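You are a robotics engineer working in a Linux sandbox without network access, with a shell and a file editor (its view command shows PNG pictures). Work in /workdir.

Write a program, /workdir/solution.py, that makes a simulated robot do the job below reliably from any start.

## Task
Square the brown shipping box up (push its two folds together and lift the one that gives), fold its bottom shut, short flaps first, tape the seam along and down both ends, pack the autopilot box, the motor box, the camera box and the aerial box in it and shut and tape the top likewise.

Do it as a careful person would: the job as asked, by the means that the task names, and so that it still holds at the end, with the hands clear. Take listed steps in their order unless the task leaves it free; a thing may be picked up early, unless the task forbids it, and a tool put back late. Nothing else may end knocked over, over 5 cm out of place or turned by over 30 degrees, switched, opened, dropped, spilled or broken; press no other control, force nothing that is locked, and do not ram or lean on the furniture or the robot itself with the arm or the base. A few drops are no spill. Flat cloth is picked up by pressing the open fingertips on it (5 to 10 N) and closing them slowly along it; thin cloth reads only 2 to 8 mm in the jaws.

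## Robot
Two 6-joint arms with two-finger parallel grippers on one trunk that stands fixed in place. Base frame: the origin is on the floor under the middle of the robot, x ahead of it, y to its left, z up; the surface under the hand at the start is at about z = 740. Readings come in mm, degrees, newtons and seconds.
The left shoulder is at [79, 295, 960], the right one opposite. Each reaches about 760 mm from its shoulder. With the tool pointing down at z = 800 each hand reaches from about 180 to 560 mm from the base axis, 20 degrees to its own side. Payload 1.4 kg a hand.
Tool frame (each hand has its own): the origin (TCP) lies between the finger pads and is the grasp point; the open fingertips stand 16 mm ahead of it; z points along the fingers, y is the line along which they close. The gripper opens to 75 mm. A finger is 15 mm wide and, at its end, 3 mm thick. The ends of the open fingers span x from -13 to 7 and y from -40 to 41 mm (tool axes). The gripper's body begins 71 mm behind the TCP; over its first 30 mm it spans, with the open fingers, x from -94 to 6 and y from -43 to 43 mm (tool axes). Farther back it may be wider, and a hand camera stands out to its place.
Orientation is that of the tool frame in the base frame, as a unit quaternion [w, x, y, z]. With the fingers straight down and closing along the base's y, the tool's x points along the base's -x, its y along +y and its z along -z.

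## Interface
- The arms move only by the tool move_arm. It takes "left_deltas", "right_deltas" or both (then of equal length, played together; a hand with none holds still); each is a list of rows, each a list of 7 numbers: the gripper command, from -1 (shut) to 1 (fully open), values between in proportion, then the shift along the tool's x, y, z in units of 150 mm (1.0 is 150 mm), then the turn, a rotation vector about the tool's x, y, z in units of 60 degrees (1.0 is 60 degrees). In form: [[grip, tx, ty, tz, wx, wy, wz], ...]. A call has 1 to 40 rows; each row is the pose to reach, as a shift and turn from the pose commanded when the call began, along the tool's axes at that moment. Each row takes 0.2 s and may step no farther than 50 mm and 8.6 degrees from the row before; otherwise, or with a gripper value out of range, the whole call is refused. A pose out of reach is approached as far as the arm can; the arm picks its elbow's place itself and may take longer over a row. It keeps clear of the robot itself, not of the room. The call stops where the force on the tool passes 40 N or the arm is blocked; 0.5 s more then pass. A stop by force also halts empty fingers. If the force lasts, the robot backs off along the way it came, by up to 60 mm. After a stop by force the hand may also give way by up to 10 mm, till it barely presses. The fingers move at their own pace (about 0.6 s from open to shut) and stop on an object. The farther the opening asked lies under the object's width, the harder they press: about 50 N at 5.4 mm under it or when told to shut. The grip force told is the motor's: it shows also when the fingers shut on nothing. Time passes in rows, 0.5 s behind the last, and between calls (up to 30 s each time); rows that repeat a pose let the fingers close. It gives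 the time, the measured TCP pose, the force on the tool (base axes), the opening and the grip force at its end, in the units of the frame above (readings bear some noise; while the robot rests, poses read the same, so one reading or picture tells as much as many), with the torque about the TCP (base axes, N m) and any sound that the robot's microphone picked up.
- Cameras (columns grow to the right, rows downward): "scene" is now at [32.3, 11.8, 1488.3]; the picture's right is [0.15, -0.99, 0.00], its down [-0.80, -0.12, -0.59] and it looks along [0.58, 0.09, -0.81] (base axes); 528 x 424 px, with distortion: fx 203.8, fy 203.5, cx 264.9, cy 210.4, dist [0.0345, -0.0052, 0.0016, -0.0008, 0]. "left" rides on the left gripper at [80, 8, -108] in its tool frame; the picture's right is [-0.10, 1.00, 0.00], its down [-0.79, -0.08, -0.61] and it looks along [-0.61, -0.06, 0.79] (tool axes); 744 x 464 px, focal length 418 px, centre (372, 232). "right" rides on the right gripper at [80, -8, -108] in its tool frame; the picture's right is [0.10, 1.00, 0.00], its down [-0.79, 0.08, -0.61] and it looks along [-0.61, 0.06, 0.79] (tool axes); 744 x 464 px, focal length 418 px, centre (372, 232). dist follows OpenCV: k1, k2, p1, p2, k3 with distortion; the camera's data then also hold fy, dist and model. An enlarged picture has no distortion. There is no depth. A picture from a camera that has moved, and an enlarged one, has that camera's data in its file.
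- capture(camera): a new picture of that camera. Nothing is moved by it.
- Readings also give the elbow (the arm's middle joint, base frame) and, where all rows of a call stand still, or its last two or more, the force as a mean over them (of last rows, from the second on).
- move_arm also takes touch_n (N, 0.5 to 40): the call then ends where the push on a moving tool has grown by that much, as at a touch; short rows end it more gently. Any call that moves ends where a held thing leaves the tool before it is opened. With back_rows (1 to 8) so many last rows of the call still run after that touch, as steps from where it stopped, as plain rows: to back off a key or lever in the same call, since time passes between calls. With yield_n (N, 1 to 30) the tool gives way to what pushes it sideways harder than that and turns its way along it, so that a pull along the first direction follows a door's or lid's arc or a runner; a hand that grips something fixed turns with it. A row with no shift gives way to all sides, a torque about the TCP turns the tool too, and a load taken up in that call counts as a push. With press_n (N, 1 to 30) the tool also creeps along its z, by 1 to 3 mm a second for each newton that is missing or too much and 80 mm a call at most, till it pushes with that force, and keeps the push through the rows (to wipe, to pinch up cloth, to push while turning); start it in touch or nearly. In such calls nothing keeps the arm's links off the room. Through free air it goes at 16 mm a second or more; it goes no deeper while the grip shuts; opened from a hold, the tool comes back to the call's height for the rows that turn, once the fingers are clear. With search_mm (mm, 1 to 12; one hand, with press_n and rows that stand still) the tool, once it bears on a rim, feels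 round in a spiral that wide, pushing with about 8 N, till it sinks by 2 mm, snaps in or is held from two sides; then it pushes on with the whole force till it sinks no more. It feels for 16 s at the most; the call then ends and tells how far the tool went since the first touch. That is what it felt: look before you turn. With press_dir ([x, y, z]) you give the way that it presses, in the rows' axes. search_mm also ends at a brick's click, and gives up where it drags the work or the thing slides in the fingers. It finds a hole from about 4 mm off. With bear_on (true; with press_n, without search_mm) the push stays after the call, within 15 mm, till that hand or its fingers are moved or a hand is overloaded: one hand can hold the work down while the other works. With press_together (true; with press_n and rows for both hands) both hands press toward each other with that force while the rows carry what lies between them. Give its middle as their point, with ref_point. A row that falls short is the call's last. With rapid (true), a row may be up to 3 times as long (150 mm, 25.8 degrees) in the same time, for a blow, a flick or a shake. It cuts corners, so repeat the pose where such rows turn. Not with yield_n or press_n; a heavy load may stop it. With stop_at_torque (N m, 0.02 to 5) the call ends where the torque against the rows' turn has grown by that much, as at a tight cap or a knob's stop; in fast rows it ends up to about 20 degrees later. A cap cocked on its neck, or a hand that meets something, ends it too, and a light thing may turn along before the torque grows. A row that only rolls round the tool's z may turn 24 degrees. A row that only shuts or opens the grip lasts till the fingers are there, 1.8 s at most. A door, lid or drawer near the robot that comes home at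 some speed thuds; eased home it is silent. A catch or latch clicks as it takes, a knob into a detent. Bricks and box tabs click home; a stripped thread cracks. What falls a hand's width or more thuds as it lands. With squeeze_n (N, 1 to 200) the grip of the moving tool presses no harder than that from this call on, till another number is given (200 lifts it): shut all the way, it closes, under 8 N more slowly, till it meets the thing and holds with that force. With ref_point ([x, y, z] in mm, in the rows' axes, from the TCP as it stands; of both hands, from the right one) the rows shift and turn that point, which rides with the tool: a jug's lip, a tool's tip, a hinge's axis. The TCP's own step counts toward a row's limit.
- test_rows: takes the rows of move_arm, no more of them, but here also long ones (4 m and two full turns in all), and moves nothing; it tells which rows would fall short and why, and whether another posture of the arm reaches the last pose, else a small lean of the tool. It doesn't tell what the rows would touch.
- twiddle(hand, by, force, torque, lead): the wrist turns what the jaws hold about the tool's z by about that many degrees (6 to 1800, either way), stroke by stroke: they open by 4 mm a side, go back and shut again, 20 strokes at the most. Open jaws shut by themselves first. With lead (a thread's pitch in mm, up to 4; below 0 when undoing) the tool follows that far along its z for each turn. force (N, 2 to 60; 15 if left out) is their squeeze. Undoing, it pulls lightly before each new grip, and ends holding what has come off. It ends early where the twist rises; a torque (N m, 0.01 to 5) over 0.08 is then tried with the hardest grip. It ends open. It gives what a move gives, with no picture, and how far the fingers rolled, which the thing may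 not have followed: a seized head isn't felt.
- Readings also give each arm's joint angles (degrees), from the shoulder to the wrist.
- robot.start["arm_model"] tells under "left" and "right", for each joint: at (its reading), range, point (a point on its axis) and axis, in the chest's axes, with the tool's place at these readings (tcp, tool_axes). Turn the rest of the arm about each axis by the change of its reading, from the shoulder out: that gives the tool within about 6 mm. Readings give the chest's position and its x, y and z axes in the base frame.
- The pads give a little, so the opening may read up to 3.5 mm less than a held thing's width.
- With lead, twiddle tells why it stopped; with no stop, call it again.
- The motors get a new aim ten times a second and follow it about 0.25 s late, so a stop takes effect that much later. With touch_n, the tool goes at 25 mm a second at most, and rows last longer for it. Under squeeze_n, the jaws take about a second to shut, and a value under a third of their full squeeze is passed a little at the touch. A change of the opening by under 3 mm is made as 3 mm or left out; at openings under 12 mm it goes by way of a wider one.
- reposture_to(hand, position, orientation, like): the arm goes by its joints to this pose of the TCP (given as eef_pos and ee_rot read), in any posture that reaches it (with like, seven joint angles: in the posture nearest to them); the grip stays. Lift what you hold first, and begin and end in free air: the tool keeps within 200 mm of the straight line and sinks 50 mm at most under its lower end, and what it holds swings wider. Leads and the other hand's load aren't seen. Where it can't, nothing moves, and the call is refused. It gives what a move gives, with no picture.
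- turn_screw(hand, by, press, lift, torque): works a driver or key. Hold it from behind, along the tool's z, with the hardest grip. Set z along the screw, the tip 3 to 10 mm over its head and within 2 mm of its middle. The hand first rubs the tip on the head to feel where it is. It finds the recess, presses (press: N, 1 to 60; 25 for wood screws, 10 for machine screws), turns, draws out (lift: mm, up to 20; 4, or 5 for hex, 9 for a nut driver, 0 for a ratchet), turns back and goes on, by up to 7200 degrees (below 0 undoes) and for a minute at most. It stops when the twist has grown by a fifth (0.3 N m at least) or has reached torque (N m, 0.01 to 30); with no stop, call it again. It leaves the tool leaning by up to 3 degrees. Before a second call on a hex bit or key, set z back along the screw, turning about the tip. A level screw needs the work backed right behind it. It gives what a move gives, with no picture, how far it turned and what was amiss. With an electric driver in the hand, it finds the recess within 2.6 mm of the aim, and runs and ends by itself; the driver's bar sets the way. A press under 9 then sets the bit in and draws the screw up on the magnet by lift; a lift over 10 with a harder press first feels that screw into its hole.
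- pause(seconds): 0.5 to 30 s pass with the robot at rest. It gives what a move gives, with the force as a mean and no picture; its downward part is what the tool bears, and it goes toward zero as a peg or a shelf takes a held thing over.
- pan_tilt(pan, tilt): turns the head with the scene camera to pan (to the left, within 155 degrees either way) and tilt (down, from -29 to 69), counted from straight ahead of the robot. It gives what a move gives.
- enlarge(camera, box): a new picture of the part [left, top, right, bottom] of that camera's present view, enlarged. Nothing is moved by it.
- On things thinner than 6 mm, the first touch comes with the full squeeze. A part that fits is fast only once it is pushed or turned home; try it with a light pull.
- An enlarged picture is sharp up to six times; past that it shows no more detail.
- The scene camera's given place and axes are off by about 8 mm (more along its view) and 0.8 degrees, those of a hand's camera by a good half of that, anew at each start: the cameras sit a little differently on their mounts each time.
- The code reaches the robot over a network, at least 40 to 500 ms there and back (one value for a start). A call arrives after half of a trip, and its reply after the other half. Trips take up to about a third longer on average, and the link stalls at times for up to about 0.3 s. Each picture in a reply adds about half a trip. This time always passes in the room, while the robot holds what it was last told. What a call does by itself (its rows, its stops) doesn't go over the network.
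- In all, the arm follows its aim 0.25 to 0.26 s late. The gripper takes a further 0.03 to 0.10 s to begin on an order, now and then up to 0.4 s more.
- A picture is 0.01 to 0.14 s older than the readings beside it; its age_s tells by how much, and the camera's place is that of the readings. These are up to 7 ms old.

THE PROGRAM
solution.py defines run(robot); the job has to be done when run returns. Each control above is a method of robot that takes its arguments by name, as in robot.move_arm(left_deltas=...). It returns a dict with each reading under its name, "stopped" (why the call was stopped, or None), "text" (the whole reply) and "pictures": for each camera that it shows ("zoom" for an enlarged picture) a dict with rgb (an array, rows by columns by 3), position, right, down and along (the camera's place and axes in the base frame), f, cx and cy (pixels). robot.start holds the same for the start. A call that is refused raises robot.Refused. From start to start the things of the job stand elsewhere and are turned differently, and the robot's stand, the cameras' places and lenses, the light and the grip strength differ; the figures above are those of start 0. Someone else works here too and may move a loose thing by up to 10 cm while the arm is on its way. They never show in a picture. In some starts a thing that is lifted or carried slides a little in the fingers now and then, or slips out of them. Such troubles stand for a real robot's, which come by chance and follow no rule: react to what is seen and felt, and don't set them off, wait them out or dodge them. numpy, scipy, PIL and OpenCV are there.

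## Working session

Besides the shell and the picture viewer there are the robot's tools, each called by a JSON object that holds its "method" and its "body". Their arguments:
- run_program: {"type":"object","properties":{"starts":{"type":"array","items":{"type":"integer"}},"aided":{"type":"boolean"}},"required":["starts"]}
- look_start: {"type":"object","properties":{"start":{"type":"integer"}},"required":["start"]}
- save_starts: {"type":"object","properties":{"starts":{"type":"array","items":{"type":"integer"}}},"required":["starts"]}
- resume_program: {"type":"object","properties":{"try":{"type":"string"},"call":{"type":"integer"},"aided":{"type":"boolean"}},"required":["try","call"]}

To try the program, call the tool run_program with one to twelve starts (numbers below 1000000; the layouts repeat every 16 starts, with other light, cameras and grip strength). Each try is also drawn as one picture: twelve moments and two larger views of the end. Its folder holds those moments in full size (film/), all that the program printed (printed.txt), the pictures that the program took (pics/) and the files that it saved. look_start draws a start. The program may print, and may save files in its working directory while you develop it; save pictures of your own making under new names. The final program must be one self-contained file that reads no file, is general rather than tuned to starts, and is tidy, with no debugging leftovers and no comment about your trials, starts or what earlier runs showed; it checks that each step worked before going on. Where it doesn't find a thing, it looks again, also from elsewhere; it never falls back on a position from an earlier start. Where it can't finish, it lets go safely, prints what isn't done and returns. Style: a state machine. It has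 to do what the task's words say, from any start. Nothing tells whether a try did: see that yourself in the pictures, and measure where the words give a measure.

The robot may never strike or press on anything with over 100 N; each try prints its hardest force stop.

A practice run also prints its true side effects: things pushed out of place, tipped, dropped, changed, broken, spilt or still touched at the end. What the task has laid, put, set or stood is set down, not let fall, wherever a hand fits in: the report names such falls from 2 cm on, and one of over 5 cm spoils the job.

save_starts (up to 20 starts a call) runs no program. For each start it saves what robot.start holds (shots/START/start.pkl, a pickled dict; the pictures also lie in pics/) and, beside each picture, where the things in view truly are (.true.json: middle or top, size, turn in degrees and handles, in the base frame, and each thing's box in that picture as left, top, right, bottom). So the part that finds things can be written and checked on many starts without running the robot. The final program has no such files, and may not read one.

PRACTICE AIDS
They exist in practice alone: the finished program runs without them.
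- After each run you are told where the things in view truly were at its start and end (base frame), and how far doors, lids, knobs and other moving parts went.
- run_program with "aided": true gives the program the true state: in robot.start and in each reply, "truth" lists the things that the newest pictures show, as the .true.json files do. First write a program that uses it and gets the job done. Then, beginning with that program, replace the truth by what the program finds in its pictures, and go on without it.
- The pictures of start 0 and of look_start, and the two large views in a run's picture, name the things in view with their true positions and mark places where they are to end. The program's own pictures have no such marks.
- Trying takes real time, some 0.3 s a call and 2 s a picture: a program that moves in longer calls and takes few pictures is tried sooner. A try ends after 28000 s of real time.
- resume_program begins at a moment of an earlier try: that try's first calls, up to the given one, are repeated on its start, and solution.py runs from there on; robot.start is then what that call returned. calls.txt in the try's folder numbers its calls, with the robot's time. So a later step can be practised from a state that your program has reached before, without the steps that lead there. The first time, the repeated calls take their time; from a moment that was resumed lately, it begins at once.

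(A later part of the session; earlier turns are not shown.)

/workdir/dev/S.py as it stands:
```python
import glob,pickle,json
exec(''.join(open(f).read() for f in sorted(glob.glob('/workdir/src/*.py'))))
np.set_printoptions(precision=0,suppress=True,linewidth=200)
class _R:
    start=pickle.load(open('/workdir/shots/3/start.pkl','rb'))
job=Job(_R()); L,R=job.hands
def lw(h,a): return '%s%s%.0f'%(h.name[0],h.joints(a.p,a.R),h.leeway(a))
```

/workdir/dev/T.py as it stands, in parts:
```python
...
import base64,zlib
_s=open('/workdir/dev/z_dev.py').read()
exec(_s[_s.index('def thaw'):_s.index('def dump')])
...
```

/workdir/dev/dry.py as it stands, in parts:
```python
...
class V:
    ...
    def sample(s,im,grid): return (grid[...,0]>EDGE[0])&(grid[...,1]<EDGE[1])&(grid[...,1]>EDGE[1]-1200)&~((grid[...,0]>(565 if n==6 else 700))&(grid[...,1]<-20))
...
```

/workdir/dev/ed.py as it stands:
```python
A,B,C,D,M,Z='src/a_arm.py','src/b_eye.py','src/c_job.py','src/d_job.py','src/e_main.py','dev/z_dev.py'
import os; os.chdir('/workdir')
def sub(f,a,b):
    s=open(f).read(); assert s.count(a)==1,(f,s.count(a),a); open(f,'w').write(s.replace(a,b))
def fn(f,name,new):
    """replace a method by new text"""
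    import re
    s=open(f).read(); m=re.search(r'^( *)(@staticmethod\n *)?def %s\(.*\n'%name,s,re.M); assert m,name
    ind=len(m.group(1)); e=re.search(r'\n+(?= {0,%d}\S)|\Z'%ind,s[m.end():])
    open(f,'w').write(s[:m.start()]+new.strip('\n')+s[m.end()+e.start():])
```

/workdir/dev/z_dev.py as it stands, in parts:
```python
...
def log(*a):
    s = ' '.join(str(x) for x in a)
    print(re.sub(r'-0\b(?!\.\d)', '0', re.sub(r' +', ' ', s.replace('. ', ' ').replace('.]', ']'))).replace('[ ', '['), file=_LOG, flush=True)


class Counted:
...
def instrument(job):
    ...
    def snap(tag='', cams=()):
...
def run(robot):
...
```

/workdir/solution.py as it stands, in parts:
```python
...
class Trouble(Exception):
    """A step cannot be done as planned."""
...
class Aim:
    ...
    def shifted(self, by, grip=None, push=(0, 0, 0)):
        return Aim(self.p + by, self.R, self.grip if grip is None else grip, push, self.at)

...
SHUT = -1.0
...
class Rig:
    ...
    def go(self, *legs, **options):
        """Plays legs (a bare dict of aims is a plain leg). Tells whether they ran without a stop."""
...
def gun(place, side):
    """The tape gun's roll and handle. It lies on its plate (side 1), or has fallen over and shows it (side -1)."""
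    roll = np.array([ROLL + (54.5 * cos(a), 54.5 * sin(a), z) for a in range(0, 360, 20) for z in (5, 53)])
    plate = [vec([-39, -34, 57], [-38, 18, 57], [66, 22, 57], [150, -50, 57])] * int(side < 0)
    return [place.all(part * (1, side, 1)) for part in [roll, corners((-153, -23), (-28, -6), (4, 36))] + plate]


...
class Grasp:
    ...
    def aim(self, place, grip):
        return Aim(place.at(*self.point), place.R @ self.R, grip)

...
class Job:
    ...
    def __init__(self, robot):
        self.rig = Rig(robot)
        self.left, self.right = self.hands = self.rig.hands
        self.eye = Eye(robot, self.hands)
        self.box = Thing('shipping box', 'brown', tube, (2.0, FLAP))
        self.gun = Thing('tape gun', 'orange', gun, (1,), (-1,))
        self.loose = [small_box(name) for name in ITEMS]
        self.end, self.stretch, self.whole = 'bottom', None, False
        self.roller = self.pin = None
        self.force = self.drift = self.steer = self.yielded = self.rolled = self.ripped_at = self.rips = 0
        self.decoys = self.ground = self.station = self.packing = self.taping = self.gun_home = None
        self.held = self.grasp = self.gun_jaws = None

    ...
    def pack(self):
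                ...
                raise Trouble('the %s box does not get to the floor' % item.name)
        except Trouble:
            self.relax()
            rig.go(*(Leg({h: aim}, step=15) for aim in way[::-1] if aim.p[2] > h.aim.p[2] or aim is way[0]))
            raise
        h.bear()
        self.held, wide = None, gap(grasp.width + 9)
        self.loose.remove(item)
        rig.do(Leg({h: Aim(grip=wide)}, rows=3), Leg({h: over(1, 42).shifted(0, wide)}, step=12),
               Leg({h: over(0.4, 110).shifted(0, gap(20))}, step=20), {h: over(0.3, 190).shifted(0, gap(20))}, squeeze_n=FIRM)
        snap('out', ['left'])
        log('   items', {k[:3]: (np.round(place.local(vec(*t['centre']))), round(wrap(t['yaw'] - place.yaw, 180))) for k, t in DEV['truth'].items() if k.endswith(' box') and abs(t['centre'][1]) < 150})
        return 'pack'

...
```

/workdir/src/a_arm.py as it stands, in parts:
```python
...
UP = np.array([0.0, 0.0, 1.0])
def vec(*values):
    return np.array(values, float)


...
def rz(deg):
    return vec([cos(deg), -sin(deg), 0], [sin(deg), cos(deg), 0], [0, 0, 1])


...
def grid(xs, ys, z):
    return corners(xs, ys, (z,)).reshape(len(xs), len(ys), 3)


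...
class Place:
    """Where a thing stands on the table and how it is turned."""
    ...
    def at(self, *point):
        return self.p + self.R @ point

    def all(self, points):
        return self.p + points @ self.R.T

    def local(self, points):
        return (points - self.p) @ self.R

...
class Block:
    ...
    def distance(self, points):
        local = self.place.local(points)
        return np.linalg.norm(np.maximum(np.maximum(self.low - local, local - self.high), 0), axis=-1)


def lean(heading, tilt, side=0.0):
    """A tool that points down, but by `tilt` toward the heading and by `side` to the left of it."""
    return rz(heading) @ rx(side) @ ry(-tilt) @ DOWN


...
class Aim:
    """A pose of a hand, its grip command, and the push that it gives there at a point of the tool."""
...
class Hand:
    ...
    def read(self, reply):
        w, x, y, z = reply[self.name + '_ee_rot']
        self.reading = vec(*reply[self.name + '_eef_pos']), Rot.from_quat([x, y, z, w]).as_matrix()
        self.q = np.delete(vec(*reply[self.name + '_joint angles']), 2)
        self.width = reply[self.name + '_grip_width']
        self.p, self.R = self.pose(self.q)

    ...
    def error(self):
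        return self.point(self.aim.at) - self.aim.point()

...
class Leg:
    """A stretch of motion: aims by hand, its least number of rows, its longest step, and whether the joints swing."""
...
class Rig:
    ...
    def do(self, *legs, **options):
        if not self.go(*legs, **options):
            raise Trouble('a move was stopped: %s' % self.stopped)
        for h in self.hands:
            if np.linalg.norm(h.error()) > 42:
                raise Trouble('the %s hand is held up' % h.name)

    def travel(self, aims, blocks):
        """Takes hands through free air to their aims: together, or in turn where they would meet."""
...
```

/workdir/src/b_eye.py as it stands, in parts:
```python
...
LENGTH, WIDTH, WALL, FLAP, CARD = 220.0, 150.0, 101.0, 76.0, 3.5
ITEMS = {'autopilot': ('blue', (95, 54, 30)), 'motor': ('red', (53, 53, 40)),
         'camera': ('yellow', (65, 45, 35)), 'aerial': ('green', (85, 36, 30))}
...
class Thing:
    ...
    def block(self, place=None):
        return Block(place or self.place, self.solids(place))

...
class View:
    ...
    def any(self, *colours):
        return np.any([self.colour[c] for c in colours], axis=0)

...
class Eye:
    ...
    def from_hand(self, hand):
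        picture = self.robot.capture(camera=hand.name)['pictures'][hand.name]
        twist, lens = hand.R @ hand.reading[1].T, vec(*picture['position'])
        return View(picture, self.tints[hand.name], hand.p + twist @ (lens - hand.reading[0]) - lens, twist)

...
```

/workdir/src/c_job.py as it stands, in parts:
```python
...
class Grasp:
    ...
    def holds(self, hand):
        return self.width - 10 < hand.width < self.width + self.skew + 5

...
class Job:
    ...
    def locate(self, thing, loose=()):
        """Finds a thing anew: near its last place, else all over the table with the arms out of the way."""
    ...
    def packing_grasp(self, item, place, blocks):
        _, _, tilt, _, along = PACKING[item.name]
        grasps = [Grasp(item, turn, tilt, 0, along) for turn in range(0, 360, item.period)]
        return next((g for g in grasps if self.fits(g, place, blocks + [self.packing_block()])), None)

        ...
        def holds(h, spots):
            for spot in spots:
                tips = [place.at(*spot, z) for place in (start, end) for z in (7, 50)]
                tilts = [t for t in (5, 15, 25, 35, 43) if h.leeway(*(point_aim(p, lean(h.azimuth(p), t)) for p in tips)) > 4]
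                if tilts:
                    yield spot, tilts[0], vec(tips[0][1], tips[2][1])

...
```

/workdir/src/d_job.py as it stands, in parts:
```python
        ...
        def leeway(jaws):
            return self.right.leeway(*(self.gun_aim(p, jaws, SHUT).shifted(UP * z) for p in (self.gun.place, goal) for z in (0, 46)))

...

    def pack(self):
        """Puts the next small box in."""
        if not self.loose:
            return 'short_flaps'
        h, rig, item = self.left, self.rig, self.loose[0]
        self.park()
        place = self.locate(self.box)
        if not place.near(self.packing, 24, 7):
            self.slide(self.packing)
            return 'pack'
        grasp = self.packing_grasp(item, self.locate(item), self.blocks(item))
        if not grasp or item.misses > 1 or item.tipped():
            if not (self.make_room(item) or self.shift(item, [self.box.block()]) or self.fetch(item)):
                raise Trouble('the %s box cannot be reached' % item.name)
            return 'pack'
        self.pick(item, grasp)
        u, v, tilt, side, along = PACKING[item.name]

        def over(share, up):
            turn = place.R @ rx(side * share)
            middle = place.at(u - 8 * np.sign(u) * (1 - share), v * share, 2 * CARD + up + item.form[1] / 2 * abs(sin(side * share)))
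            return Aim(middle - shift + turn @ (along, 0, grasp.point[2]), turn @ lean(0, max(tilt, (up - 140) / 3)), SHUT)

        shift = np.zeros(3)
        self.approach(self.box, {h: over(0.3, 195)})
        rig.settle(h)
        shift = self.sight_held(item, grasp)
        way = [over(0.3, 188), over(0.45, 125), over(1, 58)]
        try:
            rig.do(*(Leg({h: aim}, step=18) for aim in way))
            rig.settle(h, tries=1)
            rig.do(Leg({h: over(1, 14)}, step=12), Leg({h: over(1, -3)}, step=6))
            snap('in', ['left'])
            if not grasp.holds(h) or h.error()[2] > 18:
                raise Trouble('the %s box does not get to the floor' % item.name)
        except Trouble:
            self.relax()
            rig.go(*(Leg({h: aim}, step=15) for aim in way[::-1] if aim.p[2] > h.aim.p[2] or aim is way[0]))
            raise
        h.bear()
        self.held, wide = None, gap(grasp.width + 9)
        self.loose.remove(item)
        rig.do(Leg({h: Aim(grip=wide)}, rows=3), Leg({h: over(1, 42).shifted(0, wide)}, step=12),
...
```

View /workdir/mont.png

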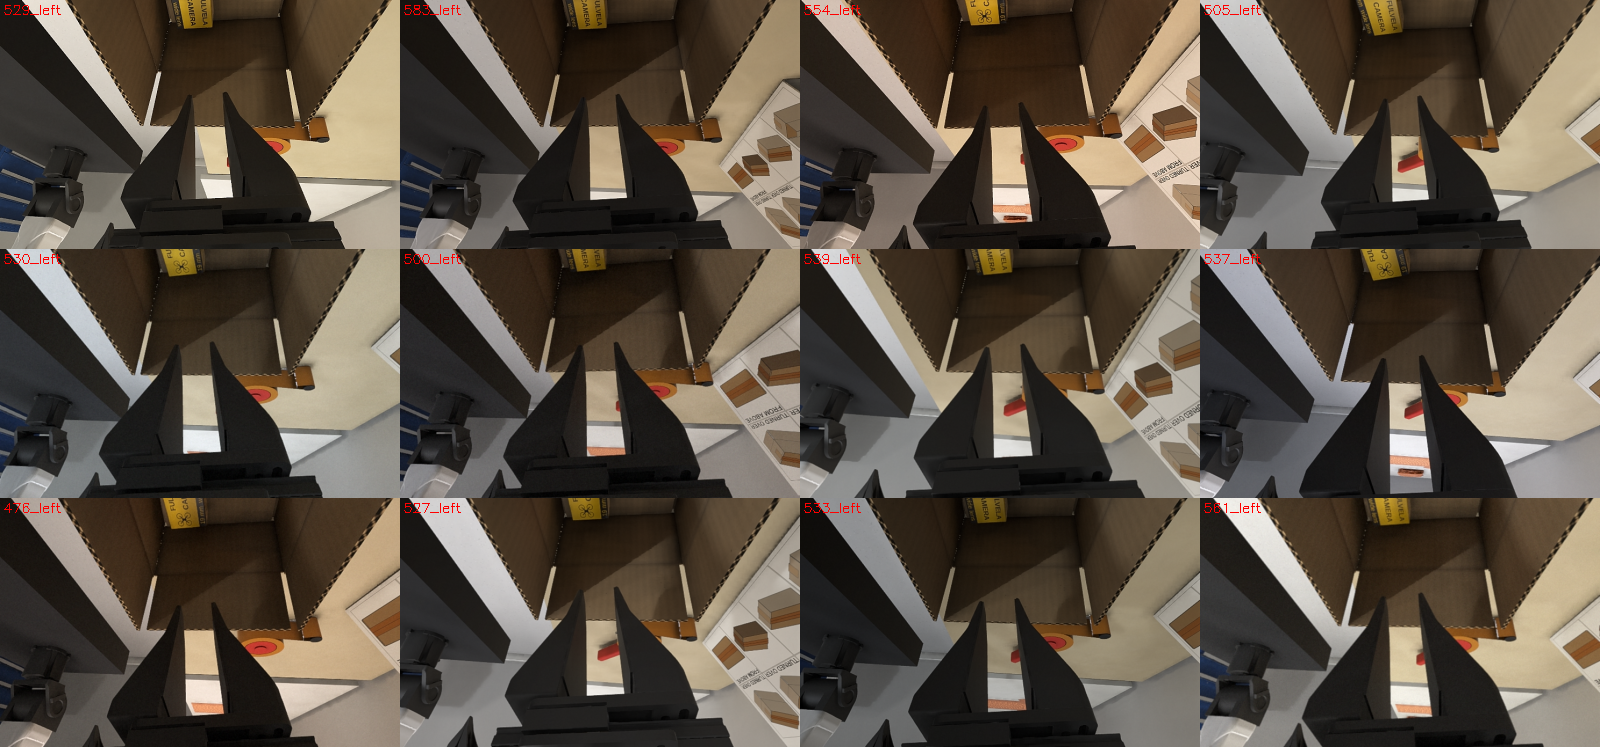

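```bash
cd /workdir; cat dev/build.sh; sed -n '/^def thaw/,/^def instrument/p' dev/z_dev.py | head -50; sed -n '/^def run/,$p' dev/z_dev.py; grep -n "^class Block" -A22 src/a_arm.py; for s in 304 305 307 308; do grep "== pack" runs/095_start$s/log.txt | tr '\n' ' '; echo; done
```

```text
#!/bin/bash
# build.sh final | build.sh "{'stand':0}" [TRY:CALL[:STATE] ...]
cd /workdir
cat src/*.py > solution.py
if [ "$1" = final ]; then sed -i -E '/^ *(log|snap)\(/d' solution.py; else
  echo "STOP_AT = ${1:-{\}}" >> solution.py; shift
  echo "RESUME = []" >> solution.py
  for a in "$@"; do IFS=: read t c s <<< "$a"; l=($(grep "^$c " runs/$t/state.txt | tail -1)); [ -z "${l[2]}" ] && echo NO STATE $a
    echo "RESUME += [('${l[0]}', '${s:-${l[1]}}', '${l[2]}')]" >> solution.py; done
  cat dev/z_dev.py >> solution.py
fi
python3 -m py_compile solution.py
def thaw(o):
    if isinstance(o, dict): return {k: thaw(v) for k, v in o.items()}
    if isinstance(o, list): return [thaw(v) for v in o]
    if isinstance(o, tuple):
        if o[0] == 'nd': return np.array(o[1], o[2])
        if o[0] == 'fn': return globals()[o[1]]
        if o[0] == 'tu': return tuple(thaw(v) for v in o[1])
        x = object.__new__(globals()[o[1]]); vars(x).update(thaw(o[2])); return x
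    return o


def dump(job, state):
    d = dict(job={k: v for k, v in vars(job).items() if k not in ('rig', 'left', 'right', 'hands', 'eye', 'held', 'visits') and not callable(v)},
             held=job.held and job.held.name, hands=[vars(h) for h in job.hands], eye={k: getattr(job.eye, k) for k in ('shift', 'twist', 'tints')})
    print(DEV['n'], state, base64.b64encode(zlib.compress(pickle.dumps(freeze(d), 2))).decode(), file=_ST, flush=True)


def angles():
    return ' '.join('%s=%.0f' % (n[2:].replace(' wall', 'W'), t['now']) for n, t in sorted(DEV['truth'].items()) if abs(t.get('now', 0)) > 2.5 and n not in ('B back wall', 'B right wall'))


def true_place(thing):
    T = DEV['truth']
    if thing.name == 'shipping box':
        if thing.shape is carton:
            t = T.get('B inside'); b = T.get('B')
            if t: return Place(*t['top'][:2], t['yaw'])
            return None
        t = T.get('B')
    else:
        t = T.get(next((k for k in T if 'tape gun' in k), '') if thing.name == 'tape gun' else thing.name + ' box')
    return t and Place(*t['centre'][:2], t['yaw'])


def instrument(job):
def run(robot):
    job = Job(Counted(robot)); state = 'calibrate'
    if robot.start.get('clock', 0) > 1:
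        R = [(r, thaw(pickle.loads(zlib.decompress(base64.b64decode(r[2]))))) for r in RESUME]
        r, d = min(R, key=lambda r: sum(np.linalg.norm(v['reading'][0] - h.reading[0]) for h, v in zip(job.hands, r[1]['hands'])))
        DEV['n'], state = int(r[0]), r[1]
        vars(job).update(d['job']); vars(job.eye).update(d['eye'])
        job.held = next((t for t in job.loose + [job.gun, job.box] if t.name == d['held']), None)
        for h, v in zip(job.hands, d['hands']): vars(h).update(v); h.bulk = np.reshape(h.bulk, (-1, 4))
        job.eye.tints.setdefault('left', job.eye.tints['scene']); job.eye.turn(*HEAD)
        if not isinstance(job.taping, dict): job.taping = {'bottom': job.taping, 'top': Place(450, -115, -36)}
        for k, v in vars(Job(robot)).items(): vars(job).setdefault(k, v)
        for t in job.loose + [job.gun, job.box]:
            if 'forms' not in vars(t): t.forms = small_box(t.name).forms if t.name in ITEMS else (t.form,); t.doubt = t.forms if t.name in ITEMS else ()
    instrument(job)
    job.run(state)
    log('== end #%d t%.0f' % (DEV['n'], DEV['t']))
102:class Block:
103-    """The room that solids (arrays of points) take up, as an upright cuboid turned like a place."""
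104-
105-    def __init__(self, place, solids):
106-        points = place.local(np.concatenate(solids))
107-        self.place, self.low, self.high = place, points.min(axis=0), points.max(axis=0)
108-
109-    def distance(self, points):
110-        local = self.place.local(points)
111-        return np.linalg.norm(np.maximum(np.maximum(self.low - local, local - self.high), 0), axis=-1)
112-
113-
114-def lean(heading, tilt, side=0.0):
115-    """A tool that points down, but by `tilt` toward the heading and by `side` to the left of it."""
116-    return rz(heading) @ rx(side) @ ry(-tilt) @ DOWN
117-
118-
119-# ---------------------------------------------------------------- the arms
120-
121-LEFT, RIGHT = 1, -1
122-LIMITS = vec([-148, 173], [-88, 118], [2, 175], [-88, 88], [2, 178], [-118, 118])
123-STIFFNESS = vec(80, 80, 80, 10, 10, 10)
124-FRICTION = vec(0.23, 0.55, 0.38, 0.28, 0.32, 0.28)
== pack #387 t656 == pack #398 t679 == pack #421 t718 == pack #435 t749 == pack #459 t785 == pack #479 t822 == pack #492 t857 == pack #515 t894 
== pack #466 t746 == pack #486 t782 == pack #510 t820 == pack #532 t860 == pack #555 t898 
== pack #386 t553 == pack #406 t586 == pack #418 t610 == pack #438 t641 == pack #458 t672 == pack #478 t704 
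== pack #406 t560 == pack #416 t580 == pack #437 t608 == pack #460 t640 == pack #483 t671 == pack #507 t704 
```

```bash
cd /workdir; python3 - <<'E'
exec(open('/workdir/dev/S.py').read())
for t in (-28,-20,-12,-4,4):
    print(t,[lw(L,Aim(Place(390,15,-90).at(u,0,235),lean(-90,t),1.0)) for u in (-20,-50)])
E
python3 - <<'E'
exec(open('/workdir/dev/ed.py').read())
sub(D,'''    def pack(self):
        """Puts the next small box in."""
''','''    def fallen_in(self, item):
        """Whether a small box that is not to be seen on the table shows in the shipping box, to the left hand's camera."""
        h, place = self.left, self.box.place
        with suppress(Trouble):
            if self.box.block().distance(self.locate(item).p + UP * CARD) > 0:
                return False
        self.travel({h: Aim(place.at(-30, 0, 235), lean(place.yaw, -12), 1.0)})
        view = self.eye.from_hand(h)
        log('   fallen', item.name, [round(float(view.sample(view.any(ITEMS[n][0]), place.all(grid(range(-100, 101, 5), range(-65, 66, 5), 35))).mean()), 3) for n in ITEMS])
        return view.sample(view.any(item.colour), place.all(grid(range(-100, 101, 5), range(-65, 66, 5), 35))).mean() > 0.015

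    def pack(self):
        """Puts the next small box in: on the floor, or on one that has fallen in."""
''')
sub(D,'''            return 'pack'
        grasp = self.packing_grasp(''','''            return 'pack'
        if item.doubt and self.fallen_in(item):
            print('the %s box has fallen into the shipping box' % item.name)
            self.loose.remove(item)
            self.heap = max(item.form[1:])
            return 'pack'
        grasp = self.packing_grasp(''')
sub(D,'''            rig.do(Leg({h: over(1, 14)}, step=12), Leg({h: over(1, -3)}, step=6))
            snap('in', ['left'])
            if not grasp.holds(h) or h.error()[2] > 18:
''','''            for up in (30, 14, -3):
                if h.error()[2] < 9 and (self.heap or up < 30):
                    rig.do(Leg({h: over(1, up)}, step=12 if up > 0 else 6))
            snap('in', ['left'])
            if not grasp.holds(h) or h.p[2] - over(1, self.heap).p[2] > 15:
''')
E
grep -n "def error" -A4 src/a_arm.py; grep -n "def point" -A4 src/a_arm.py; grep -n "^class Aim" -A30 src/a_arm.py
```

```text
-28 ['l[ 49.  67.  14. 120. 108. -37.]-32', 'l[ 47.  66.  14. 120. 109. -40.]-32']
-20 ['l[ 48.  65.  14. 116. 103. -40.]-28', 'l[ 45.  64.  14. 116. 104. -43.]-28']
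-12 ['l[ 46.  62.  14. 112.  98. -43.]-24', 'l[ 43.  51.  36. 102.  99. -46.]-14']
-4 ['l[ 44.  52.  32. 100.  93. -46.]-12', 'l[ 41.  42.  49.  92.  93. -49.]-4']
4 ['l[ 42.  42.  48.  88.  87. -48.]0', 'l[ 39.  35.  59.  83.  87. -51.]5']
249:    def error(self):
250-        return self.point(self.aim.at) - self.aim.point()
251-
252-    def joints(self, p, R):
253-        return inverse(self.side, p - self.offset, R)[0] - self.zero
186:    def point(self):
187-        return self.p + self.R @ self.at
188-
189-    def shifted(self, by, grip=None, push=(0, 0, 0)):
190-        return Aim(self.p + by, self.R, self.grip if grip is None else grip, push, self.at)
--
207:def point_aim(point, R, grip=SHUT, push=(0, 0, 0), at=TIP):
208-    return Aim(point - R @ at, R, grip, push, at)
209-
210-
211-class Hand:
--
246:    def point(self, at=TIP):
247-        return self.p + self.R @ at
248-
249-    def error(self):
250-        return self.point(self.aim.at) - self.aim.point()
176:class Aim:
177-    """A pose of a hand, its grip command, and the push that it gives there at a point of the tool."""
178-
179-    def __init__(self, p=None, R=None, grip=None, push=(0, 0, 0), at=TIP):
180-        self.p, self.R, self.grip, self.push, self.at = p, R, grip, vec(*push), at
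181-
182-    def after(self, last):
183-        p, R, grip = (b if a is None else a for a, b in zip((self.p, self.R, self.grip), (last.p, last.R, last.grip)))
184-        return Aim(p, R, grip, self.push, self.at)
185-
186-    def point(self):
187-        return self.p + self.R @ self.at
188-
189-    def shifted(self, by, grip=None, push=(0, 0, 0)):
190-        return Aim(self.p + by, self.R, self.grip if grip is None else grip, push, self.at)
191-
192-    def back(self, mm, grip=None):
193-        return self.shifted(-mm * self.R[:, 2], grip)
194-
195-    def wrench(self):
196-        return np.r_[self.push, np.cross(self.R @ self.at / 1000, self.push)]
197-
198-
199-SHUT = -1.0
200-
201-
202-def gap(mm):
203-    """The grip command for an opening."""
204-    return min(mm / 37.5 - 1, 1.0)
205-
206-
```

```bash
cd /workdir; cat > dev/view.py <<'E'
exec(open('/workdir/dev/S.py').read())
P=Place(392,17,-90); pts=P.all(grid(range(-100,101,10),range(-65,66,10),35)).reshape(-1,3)
CAM=vec(80,8,-108); AX=np.column_stack([(-.1,1,0),(-.79,-.08,-.61),(-.61,-.06,.79)])
out=[]
for hd,t,roll,u,v,z in product((-90,-70,-50,-30,-10),(-25,-15,-5,5),(0,),range(-110,41,30),range(-90,31,30),(235,290)):
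    a=Aim(P.at(u,v,z),lean(hd,t)@rz(roll),1.0)
    c=a.p+a.R@CAM; s=(pts-c)@a.R@AX; px=418*s[:,:2]/s[:,2:]
    ok=(abs(px[:,0])<365)&(px[:,1]>-228)&(px[:,1]<np.where(abs(px[:,0])<70,100,-50))
    x=P.local(c+(pts-c)*((c[2]-920)/(c[2]-775)))
    ok&=(abs(x[:,0])<110)&(abs(x[:,1])<80)
    if ok.mean()>0.55:
        l=L.leeway(a)
        if l>5: out.append((round(ok.mean(),2),hd,t,u,v,z,round(l)))
print(*sorted(out)[::-1][:12],sep='\n')
E
python3 dev/view.py
```

```text
(np.float64(0.87), -50, 5, -50, -30, 235, 10)
(np.float64(0.83), -30, 5, -50, -30, 235, 10)
(np.float64(0.83), -70, 5, -50, -30, 235, 10)
(np.float64(0.82), -10, 5, -50, -30, 235, 10)
(np.float64(0.82), -10, 5, -80, -30, 235, 12)
(np.float64(0.82), -70, 5, -50, -60, 235, 12)
(np.float64(0.81), -10, 5, -20, -30, 235, 7)
(np.float64(0.81), -50, 5, -50, 0, 235, 6)
(np.float64(0.8), -30, 5, -20, -30, 235, 7)
(np.float64(0.8), -50, 5, -50, -60, 235, 13)
(np.float64(0.8), -90, 5, -50, 0, 235, 5)
(np.float64(0.79), -30, 5, -50, 0, 235, 6)
```

```bash
cd /workdir; python3 - <<'E'
exec(open('/workdir/dev/ed.py').read())
sub(D,"Aim(place.at(-30, 0, 235), lean(place.yaw, -12), 1.0)","Aim(place.at(-50, -30, 235), lean(place.yaw + 40, 5), 1.0)")
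sub(D,'''            for up in (30, 14, -3):
                if h.error()[2] < 9 and (self.heap or up < 30):
                    rig.do(Leg({h: over(1, up)}, step=12 if up > 0 else 6))
''','''            rig.go(Leg({h: over(1, 14)}, step=12), Leg({h: over(1, -3)}, step=6))
''')
sub(D,"h.p[2] - over(1, self.heap).p[2] > 15","h.p[2] > over(1, 15 + self.heap).p[2]")
sub(D,"self.heap = max(item.form[1:])","self.heap = max(self.heap, item.form[2])")
sub(C,"self.end, self.stretch, self.whole = 'bottom', None, False","self.end, self.stretch, self.whole, self.heap = 'bottom', None, False, 0")
E
python3 - <<'E'
s=open('/workdir/dev/z_dev.py').read()
if "job.gun.form = (1,)" not in s:
    s=s.replace("    instrument(job)\n    job.run(state)","        if not job.gun.form: job.gun.form = (1,); job.gun.forms = ((1,), (-1,))\n    instrument(job)\n    if 'extra' in globals(): extra(job)\n    job.run(state)")
open('/workdir/dev/z_dev.py','w').write(s)
E
dev/build.sh "{'long_flaps':0,'swivel':0,'!':7}" 095_start305:466 095_start307:418 095_start308:437 095_start304:492
cat >> solution.py <<'E'
def extra(job):
    old, left = job.sight_held, [1]
    def sight_held(item, grasp):
        if left:
            left.pop(); h = job.left
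            job.rig.do({h: h.aim.shifted(job.box.place.R @ (-55 - job.box.place.local(h.p)[0], 0, 10))})
            job.rig.go(Leg({h: Aim(grip=1.0)}, rows=3)); job.rig.go(Leg({h: Aim(grip=SHUT)}, rows=7))
            raise Trouble('test drop')
        return old(item, grasp)
    job.sight_held = sight_held
E
```

```text
(no output)
```

{"method": "resume_program", "body": {"try": "095_start305", "call": 466, "aided": true}}

```text
start 305: the program ran to its end; ended at 960 s after 121 calls; force stops 0; side effects: spares aerial broken; spares board was dropped, not set down; spares aerial was dropped, not set down; autopilot box was let fall 19 cm into its place; aerial box was let fall 15 cm into its place; picture: runs/103_start305/film.png
truly, at the start (base frame, mm): autopilot box middle [307.0, 15.0, 755.0], turned -75.0 degrees; brown shipping box inside top [377.0, -313.0, 818.0], turned -1.0 degrees; motor box middle [243.0, -93.0, 760.0], turned -96.0 degrees; camera box middle [407.0, 35.0, 757.0], turned 126.0 degrees; aerial box middle [556.0, 53.0, 755.0], turned -120.0 degrees; brown shipping box left bottom flap middle [341.0, -353.0, 748.0], turned to 0.0 degrees (shut 90.0, open 0.0); brown shipping box left wall middle [343.0, -268.0, 748.0], turned to 2.0 degrees (shut 90.0, open 0.0); brown shipping box front bottom flap middle [376.0, -357.0, 742.0], turned to 0.0 degrees (shut 90.0, open 0.0); brown shipping box left top flap middle [344.0, -183.0, 748.0], turned to 0.0 degrees (shut 90.0, open 0.0); brown shipping box front top flap middle [379.0, -179.0, 742.0], turned to 0.0 degrees (shut 90.0, open 0.0); brown shipping box back bottom flap middle [526.0, -359.0, 751.0], turned to 0.0 degrees (shut 90.0, open 0.0);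 brown shipping box back wall middle [528.0, -270.0, 751.0], turned to 178.0 degrees (shut 90.0, open 0.0); brown shipping box back top flap middle [529.0, -182.0, 751.0], turned to 0.0 degrees (shut 90.0, open 0.0); red tape gun middle [420.0, -653.0, 769.0], turned -20.0 degrees; leaflet middle [775.0, -405.0, 873.0], turned -83.0 degrees
truly, at the end (base frame, mm): brown shipping box middle [471.0, -6.0, 792.0], turned -87.0 degrees; autopilot box middle [427.0, 11.0, 761.0], turned -93.0 degrees; camera box middle [362.0, -79.0, 765.0], turned -83.0 degrees; aerial box middle [430.0, 148.0, 755.0], turned -86.0 degrees; brown shipping box left top flap middle [392.0, 61.0, 843.0], turned to 84.8 degrees (shut 90.0, open 0.0); brown shipping box front top flap middle [472.0, -6.0, 881.0], turned to -1.5 degrees (shut 90.0, open 0.0); brown shipping box back top flap middle [317.0, -20.0, 881.0], turned to -1.2 degrees (shut 90.0, open 0.0); brown shipping box back wall middle [318.0, -20.0, 792.0], turned to 92.5 degrees (shut 90.0, open 0.0); brown shipping box right top flap middle [397.0, -87.0, 845.0], turned to 81.4 degrees (shut 90.0, open 0.0); brown shipping box front bottom flap middle [433.0, -8.0, 742.0], turned to 90.0 degrees (shut 90.0, open 0.0); brown shipping box back bottom flap middle [356.0, -18.0, 742.0], turned to 90.0 degrees (shut 90.0, open 0.0); brown shipping box right wall middle [400.0, -125.0, 792.0], turned to 87.5 degrees (shut 90.0, open 0.0); brown shipping box right bottom flap middle [397.0, -87.0, 745.0], turned to 89.7 degrees (shut 90.0, open 0.0)
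truly, parts that move: brown shipping box left bottom flap turns from 90 (shut) to 0 (open) degrees: 0 at the start, -0.5 to 152.3 on the way, 89.7 at the end; brown shipping box left wall turns from 90 (shut) to 0 (open) degrees: 2 at the start, 2 to 135 on the way, 87.5 at the end; brown shipping box front bottom flap turns from 90 (shut) to 0 (open) degrees: 0 at the start, -0.8 to 90.3 on the way, 90 at the end; brown shipping box left top flap turns from 90 (shut) to 0 (open) degrees: 0 at the start, -1.7 to 143.6 on the way, 84.8 at the end; brown shipping box front top flap turns from 90 (shut) to 0 (open) degrees: 0 at the start, -8.3 to 12.2 on the way, -1.5 at the end; brown shipping box back bottom flap turns from 90 (shut) to 0 (open) degrees: 0 at the start, 0 to 90.3 on the way, 90 at the end; brown shipping box back wall turns from 90 (shut) to 0 (open) degrees: 178 at the start, 45 to 178 on the way, 92.5 at the end; brown shipping box back top flap turns from 90 (shut) to 0 (open) degrees: 0 at the start, -10.6 to 1.3 on the way, -1.2 at the end
pack: test drop
the autopilot box has fallen into the shipping box
short_flaps: the shipping box has been moved
```

```bash
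cd /workdir; grep -v "withdraw" runs/103_start305/log.txt | sed "s/'//g; s/\.0\b//g; s/array//g" | cut -c1-210 | sed -n '10,200p' | grep -v "pick:" | cut -c1-200
```

```text
 see #480 shipping NO [0.9] (383 16 -89) [104 0 0 0] back_b=90 front_b=90 leftW=88 left_b=90 right_b=90
 .sight_held:2289 #482 t776 L[395 70 963] e[1 3 2] r1 F[2 -3 1] w53 
 .sight_held:2290 #483 t778 L[394 70 963] e[0 3 2] r0 F[2 -2 1] w75 !thud 
 .sight_held:2290 #484 t784 L[393 70 964] e[-1 3 2] r0 F[1 -1 1] w0 
!! Trouble test drop [(pack, 1991), (sight_held, 2291)]
== let_go #484 t784
 .relax:2025 #485 t785 L[393 70 964] e[0 0 1] r0 F[0 0 0] w0 R[82 -525 977] e[-1 0 0] r0 F[-1 -2 0] w0 
 .draw_back:2033 #486 t787 L[390 87 1025] e[2 1 -1] r0 F[-1 0 -2] w0 
== pack #486 t787
 see #488 shipping ok [0.88] (384 11 -90) [104 0 0 0] 
 see #489 autopilot ok [0.99] (419 24 -88) err(6 2 1) 
 .fallen_in:1955 #490 t797 L[353 57 958] e[-1 -2 -1] r0 F[-4 4 -3] w75 
 fallen autopilot [0.165, 0, 0, 0]
== pack #491 t797
 see #493 shipping ok [0.88] (383 10 -90) [104 0 0 0] err(-1 -3 2) 
 see #494 motor ok [0.93] (538 263 -88) err(-2 2 2) 
 hand #496 motor [0.95] vs scene (4 5 -3) err(3 7 0)
 .pack:1989 #500 t818 L[370 -9 961] e[-2 -3 2] r1 F[-1 0 0] w54 
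 see #501 shipping NO [0.89] (383 10 -90) [104 0 0 0] back_b=90 front_b=90 leftW=88 left_b=90 right_b=90
 held 0.97 [-4.3 -4.3 0 ] [-4.3 -3.5 1.2]
 .pack:1994 #505 t823 L[354 11 827] e[3 4 1] r1 F[1 -1 1] w54 
 .pack:1996 #507 t826 L[356 8 774] e[5 1 10] r1 F[1 -2 4] w54 
 snap #508 in back_b=90 front_b=90 leftW=88 left_b=90 right_b=90 {centre: [460, 14, 792], yaw: -92, tilt: 90}
 .pack:2007 #510 t830 L[379 -2 950] e[2 0 -3] r1 F[-5 2 -2] w20 
 snap #511 out back_b=90 front_b=90 leftW=88 left_b=90 right_b=90 {centre: [461, 14, 792], yaw: -92, tilt: 90}
 items {aut: (([-15., 36., 21]), 0), mot: (([-15., -30., 24]), -89)}
== pack #512 t830
 see #514 shipping ok [0.86] (385 16 -91) [104 0 0 0] 
 see #515 camera ok [0.99] (360 261 -90) err(-1 0 1) 
 hand #518 camera [0.9] vs scene (0 4 2) err(-1 4 3)
 .pack:1989 #523 t856 L[373 -30 959] e[1 -1 5] r1 F[0 2 1] w44 
 see #524 shipping NO [0.87] (385 16 -91) [104 0 0 0] back_b=90 front_b=90 leftW=88 left_b=90 right_b=90
 held 0.98 [-5.2 0.8 0 ] [-3.5 0.4 -3.4]
 .pack:1994 #529 t862 L[347 -31 819] e[-1 3 -2] r0 F[-1 0 2] w44 
 .pack:1996 #531 t865 L[350 -35 765] e[1 0 5] r0 F[0 1 2] w44 
 snap #532 in back_b=90 front_b=90 leftW=88 left_b=90 right_b=90 {centre: [461, 14, 792], yaw: -92, tilt: 90}
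 .pack:2007 #534 t869 L[377 -29 944] e[-1 0 -5] r0 F[-4 3 -4] w20 
 snap #535 out back_b=90 front_b=90 leftW=88 right_b=90 {centre: [461, 14, 792], yaw: -92, tilt: 90}
 items {aut: (([-9., 34., 21]), 1), mot: (([-8., -32., 24]), -88), cam: (([64., -38., 25]), 3)}
== pack #536 t869
 see #538 shipping ok [0.86] (384 16 -91) [104 0 0 0] 
 see #539 aerial ok [0.99] (281 261 -90) err(-1 0 0) 
 hand #541 aerial [0.94] vs scene (0 11 3) err(-1 11 3)
 .pack:1989 #545 t894 L[397 -25 955] e[0 -3 5] r1 F[-5 5 -2] w35 
 see #546 shipping NO [0.87] (384 16 -91) [104 0 0 0] back_b=90 front_b=90 leftW=88 left_b=90 right_b=90
 held 0.98 [-13.2 -4.3 0 ] [-4 -5.3 -12.4]
 .pack:1994 #551 t900 L[438 -22 815] e[-3 2 -2] r1 F[-2 2 0] w35 
 .pack:1996 #553 t903 L[452 -34 787] e[11 -11 32] r4 F[-3 2 12] w35 
 snap #554 in back_b=90 front_b=90 leftW=88 left_b=90 right_b=90 {centre: [472, 13, 792], yaw: -88, tilt: 90}
 .pack:2007 #556 t907 L[412 -15 939] e[3 2 -6] r1 F[-3 2 -2] w30 !crack 
 snap #557 out back_b=90 front_b=90 leftW=88 right_b=90 {centre: [477, 12, 792], yaw: -89, tilt: 90}
 items {aut: (([-16., 50., 21]), -3), cam: (([74., -17., 25]), 7), aer: (([65., 23., 197]), -2)}
== pack #558 t907
== short_flaps #558 t907
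 see #560 shipping ok [0.89] (401 8 -87) [104 -2 0 0] err(1 -2 2) leftW=88 left_b=90 right_b=90
 .short_flaps:1588 #561 t916 L[417 170 900] e[2 3 -3] r1 F[2 1 1] w30 R[431 -148 901] e[-3 1 -2] r0 F[-1 1 2] w0 
 see #562 shipping ok [0.84, 0.84] (395 -13 -85) [104 -2 0 0] err(1 -3 2) front_b=90 leftW=88 left_b=90 left_t=4 right_b=90
!! Moved the shipping box has been moved [(short_flaps, 1588), (approach, 1042)]
== let_go #562 t916
 .relax:2025 #563 t918 L[416 170 898] e[-1 0 -2] r0 F[0 1 0] w30 R[428 -147 898] e[-3 1 -3] r0 F[1 -1 1] w0 
 .let_go:2050 #564 t920 L[416 170 898] e[-1 0 -2] r0 F[-1 0 1] w52 !thud 
 .draw_back:2033 #565 t922 L[406 209 946] e[0 1 -1] r0 F[-2 -1 -2] w52 
 .draw_back:2033 #566 t923 R[424 -188 945] e[-1 -2 -2] r1 F[-1 0 -2] w0 
== short_flaps #566 t923
 see #568 shipping ok [0.88] (395 -13 -85) [104 -1 0 0] err(1 -3 2) leftW=88 left_b=90 right_b=90
 .short_flaps:1588 #569 t933 L[405 146 902] e[0 0 0] r0 F[2 0 2] w0 R[430 -169 901] e[-2 -1 -1] r0 F[0 0 1] w0 
 see #570 shipping NO [0.88] (395 -13 -85) [104 -1 0 0] err(1 -3 2) front_b=90 leftW=88 left_b=90 right_b=90
 .short_flaps:1589 #571 t934 L[405 116 897] e[-2 1 -2] r1 F[-1 1 0] w0 R[428 -136 897] e[-1 1 -3] r1 F[2 -1 -2] w0 
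 .short_flaps:1592 #574 t937 L[408 100 898] e[0 0 -2] r1 F[-4 4 0] w0 R[427 -122 904] e[0 0 4] r0 F[2 -2 0] w0 
 .short_flaps:1592 #575 t938 L[415 85 897] e[5 3 -1] r1 F[-5 5 0] w0 R[430 -109 899] e[3 -5 2] r1 F[3 -3 1] w0 
 .short_flaps:1592 #576 t939 L[414 68 888] e[2 3 -2] r1 F[-2 6 0] w0 R[425 -92 892] e[1 -5 2] r1 F[2 -3 2] w0 
 .short_flaps:1592 #577 t940 L[415 53 877] e[2 2 -1] r1 F[-2 4 1] w0 R[423 -73 876] e[0 0 -2] r0 F[0 -4 2] w0 
 .short_flaps:1592 #578 t941 L[416 44 863] e[2 3 1] r1 F[-1 4 3] w0 R[422 -65 861] e[0 -1 -1] r1 F[1 -3 4] w0 
 .short_flaps:1592 #579 t943 L[416 39 843] e[2 1 1] r1 F[-1 2 4] w0 R[422 -62 841] e[0 -2 0] r0 F[1 0 5] w0 
 .short_flaps:1592 #580 t944 L[413 39 824] e[0 -2 2] r1 F[0 0 4] w0 R[418 -60 818] e[-4 3 -3] r1 F[-4 -2 3] w0 
 .short_flaps:1592 #581 t945 L[407 51 800] e[-6 0 -3] r1 F[0 -1 2] w0 R[422 -75 801] e[-2 -2 -1] r1 F[-3 0 2] w0 
 .short_flaps:1592 #582 t946 L[408 59 793] e[-4 -2 -1] r1 F[0 -2 2] w0 R[426 -78 799] e[1 5 5] r1 F[-1 2 3] w0 
 snap #584 back_b=90 front_b=90 leftW=88 left_b=90 left_t=144 right_b=90 right_t=138 {centre: [471, -6, 792], yaw: -87, tilt: 90}
 .short_flaps:1603 #585 t953 L[408 97 927] e[-1 3 -1] r0 F[2 -1 0] w0 R[427 -118 927] e[0 -2 -1] r0 F[-1 0 -1] w0 
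== ready_gun #585 t953
 see #587 tape ok [0.88] (475 -434 57) 
== stop before swivel #587 t959
== end #587 t959
```

View /workdir/runs/103_start305/film.png

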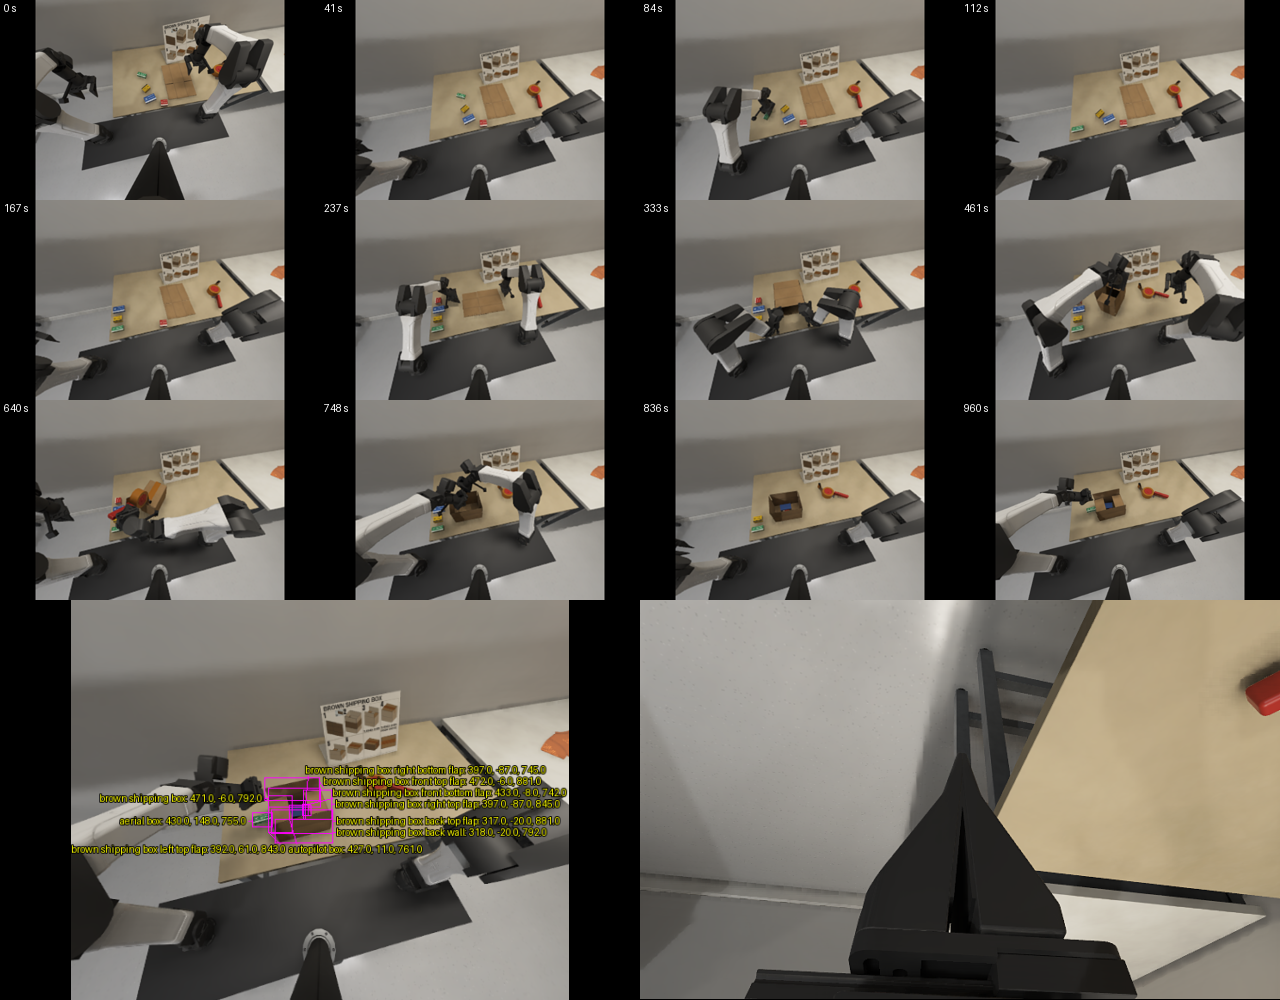

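```bash
cd /workdir; python3 - <<'E'
exec(open('/workdir/dev/ed.py').read())
sub(D,"Leg({h: over(1, 42).shifted(0, wide)}, step=12)","Leg({h: over(1, 42 + self.heap).shifted(0, wide)}, step=12)")
E
tail -10 solution.py > dev/extra_drop.py; head -2 dev/extra_drop.py
dev/build.sh "{'short_flaps':0,'!':7}" 095_start305:466 095_start307:418 095_start308:437 095_start304:492; cat dev/extra_drop.py >> solution.py; python3 -m py_compile solution.py
```

```text
def extra(job):
    old, left = job.sight_held, [1]
```

{"method": "resume_program", "body": {"try": "095_start305", "call": 466, "aided": true}}

```text
start 305: the program ran to its end; ended at 907 s after 91 calls; force stops 0; side effects: spares board was dropped, not set down; autopilot box was let fall 19 cm into its place; picture: runs/104_start305/film.png
truly, at the start (base frame, mm): autopilot box middle [307.0, 15.0, 755.0], turned -75.0 degrees; brown shipping box inside top [377.0, -313.0, 818.0], turned -1.0 degrees; motor box middle [243.0, -93.0, 760.0], turned -96.0 degrees; camera box middle [407.0, 35.0, 757.0], turned 126.0 degrees; aerial box middle [556.0, 53.0, 755.0], turned -120.0 degrees; brown shipping box left bottom flap middle [341.0, -353.0, 748.0], turned to 0.0 degrees (shut 90.0, open 0.0); brown shipping box left wall middle [343.0, -268.0, 748.0], turned to 2.0 degrees (shut 90.0, open 0.0); brown shipping box front bottom flap middle [376.0, -357.0, 742.0], turned to 0.0 degrees (shut 90.0, open 0.0); brown shipping box left top flap middle [344.0, -183.0, 748.0], turned to 0.0 degrees (shut 90.0, open 0.0); brown shipping box front top flap middle [379.0, -179.0, 742.0], turned to 0.0 degrees (shut 90.0, open 0.0); brown shipping box back bottom flap middle [526.0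, -359.0, 751.0], turned to 0.0 degrees (shut 90.0, open 0.0); brown shipping box back wall middle [528.0, -270.0, 751.0], turned to 178.0 degrees (shut 90.0, open 0.0); brown shipping box back top flap middle [529.0, -182.0, 751.0], turned to 0.0 degrees (shut 90.0, open 0.0); red tape gun middle [420.0, -653.0, 769.0], turned -20.0 degrees; leaflet middle [775.0, -405.0, 873.0], turned -83.0 degrees
truly, at the end (base frame, mm): brown shipping box middle [465.0, 17.0, 792.0], turned -92.0 degrees; autopilot box middle [426.0, 6.0, 761.0], turned -90.0 degrees; motor box middle [357.0, 20.0, 763.0], turned -179.0 degrees; camera box middle [350.0, -46.0, 765.0], turned -89.0 degrees; aerial box middle [433.0, -52.0, 788.0], turned -90.0 degrees; brown shipping box front top flap middle [466.0, 17.0, 881.0], turned to -1.5 degrees (shut 90.0, open 0.0); brown shipping box back top flap middle [311.0, 17.0, 881.0], turned to -1.2 degrees (shut 90.0, open 0.0); brown shipping box right top flap middle [384.0, -95.0, 877.0], turned to 0.0 degrees (shut 90.0, open 0.0); brown shipping box left top flap middle [393.0, 129.0, 877.0], turned to -1.5 degrees (shut 90.0, open 0.0); brown shipping box back wall middle [312.0, 17.0, 792.0], turned to 92.5 degrees (shut 90.0, open 0.0); brown shipping box right wall middle [384.0, -95.0, 792.0], turned to 87.5 degrees (shut 90.0, open 0.0); brown shipping box left wall middle [393.0, 128.0, 792.0], turned to 87.5 degrees (shut 90.0, open 0.0); brown shipping box right bottom flap middle [384.0, -57.0, 745.0], turned to 89.7 degrees (shut 90.0, open 0.0); brown shipping box back bottom flap middle [350.0, 15.0, 742.0], turned to 90.0 degrees (shut 90.0, open 0.0); brown shipping box left bottom flap middle [393.0, 90.0, 745.0],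 turned to 89.7 degrees (shut 90.0, open 0.0)
truly, parts that move: brown shipping box left bottom flap turns from 90 (shut) to 0 (open) degrees: 0 at the start, 0 to 89.9 on the way, 89.7 at the end; brown shipping box left wall turns from 90 (shut) to 0 (open) degrees: 2 at the start, 2 to 87.5 on the way, 87.5 at the end; brown shipping box front bottom flap turns from 90 (shut) to 0 (open) degrees: 0 at the start, 0 to 90.1 on the way, 90 at the end; brown shipping box left top flap turns from 90 (shut) to 0 (open) degrees: 0 at the start, -1.5 to 0.4 on the way, -1.5 at the end; brown shipping box front top flap turns from 90 (shut) to 0 (open) degrees: 0 at the start, -1.5 to 0 on the way, -1.5 at the end; brown shipping box back bottom flap turns from 90 (shut) to 0 (open) degrees: 0 at the start, 0 to 90.1 on the way, 90 at the end; brown shipping box back wall turns from 90 (shut) to 0 (open) degrees: 178 at the start, 92.5 to 178 on the way, 92.5 at the end; brown shipping box back top flap turns from 90 (shut) to 0 (open) degrees: 0 at the start, -1.3 to 0 on the way, -1.2 at the end
pack: test drop
the autopilot box has fallen into the shipping box
```

{"method": "resume_program", "body": {"try": "095_start308", "call": 437, "aided": true}}

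```text
start 308: the program ran to its end; ended at 729 s after 97 calls; force stops 0; side effects: spares motor was dropped, not set down; motor box was let fall 20 cm into its place; picture: runs/105_start308/film.png
truly, at the start (base frame, mm): brown shipping box middle [406.0, -73.0, 742.0], turned -60.0 degrees; autopilot box middle [319.0, 166.0, 755.0], turned 80.0 degrees; brown shipping box inside top [367.0, -96.0, 818.0], turned -60.0 degrees; motor box middle [428.0, 308.0, 760.0], turned 86.0 degrees; camera box middle [342.0, 288.0, 757.0], turned -178.0 degrees; aerial box middle [480.0, 168.0, 755.0], turned -115.0 degrees; brown shipping box left bottom flap middle [315.0, -86.0, 748.0], turned to 0.0 degrees (shut 90.0, open 0.0); brown shipping box front bottom flap middle [329.0, -118.0, 742.0], turned to 0.0 degrees (shut 90.0, open 0.0); brown shipping box left wall middle [388.0, -43.0, 748.0], turned to 2.0 degrees (shut 90.0, open 0.0); brown shipping box left top flap middle [461.0, 0.0, 748.0], turned to 0.0 degrees (shut 90.0, open 0.0); brown shipping box back bottom flap middle [405.0, -247.0, 751.0], turned to 0.0 degrees (shut 90.0, open 0.0); brown shipping box front top flap middle [482.0, -28.0, 742.0], turned to 0.0 degrees (shut 90.0, open 0.0); brown shipping box back wall middle [482.0, -202.0, 751.0], turned to 178.0 degrees (shut 90.0, open 0.0); brown shipping box back top flap middle [558.0, -157.0, 751.0], turned to 0.0 degrees (shut 90.0, open 0.0)
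truly, at the end (base frame, mm): brown shipping box middle [468.0, 23.0, 792.0], turned -90.0 degrees; autopilot box middle [429.0, 69.0, 762.0], turned -90.0 degrees; brown shipping box inside top [392.0, 23.0, 748.0], turned -90.0 degrees; motor box middle [343.0, 92.0, 772.0], turned -81.0 degrees; camera box middle [342.0, 288.0, 757.0], turned -178.0 degrees; aerial box middle [416.0, 218.0, 755.0], turned 1.0 degrees
truly, parts that move: brown shipping box left bottom flap turns from 90 (shut) to 0 (open) degrees: 0 at the start, -0.5 to 152.7 on the way, 89.8 at the end; brown shipping box front bottom flap turns from 90 (shut) to 0 (open) degrees: 0 at the start, -1 to 90.3 on the way, 90.1 at the end; brown shipping box left wall turns from 90 (shut) to 0 (open) degrees: 2 at the start, 2 to 135 on the way, 88.3 at the end; brown shipping box left top flap turns from 90 (shut) to 0 (open) degrees: 0 at the start, -1.5 to 0 on the way, -1.5 at the end; brown shipping box back bottom flap turns from 90 (shut) to 0 (open) degrees: 0 at the start, 0 to 90.3 on the way, 90.1 at the end; brown shipping box front top flap turns from 90 (shut) to 0 (open) degrees: 0 at the start, -8 to 7.3 on the way, -1.3 at the end; brown shipping box back wall turns from 90 (shut) to 0 (open) degrees: 178 at the start, 45 to 178 on the way, 91.7 at the end; brown shipping box back top flap turns from 90 (shut) to 0 (open) degrees: 0 at the start, -9.8 to 1.6 on the way, -0.3 at the end
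pack: test drop
pack: the motor is not to be seen
pack: the motor is not to be seen
pack: the motor is not to be seen
pack: the motor is not to be seen
pack: the motor is not to be seen
pack: the motor is not to be seen
```

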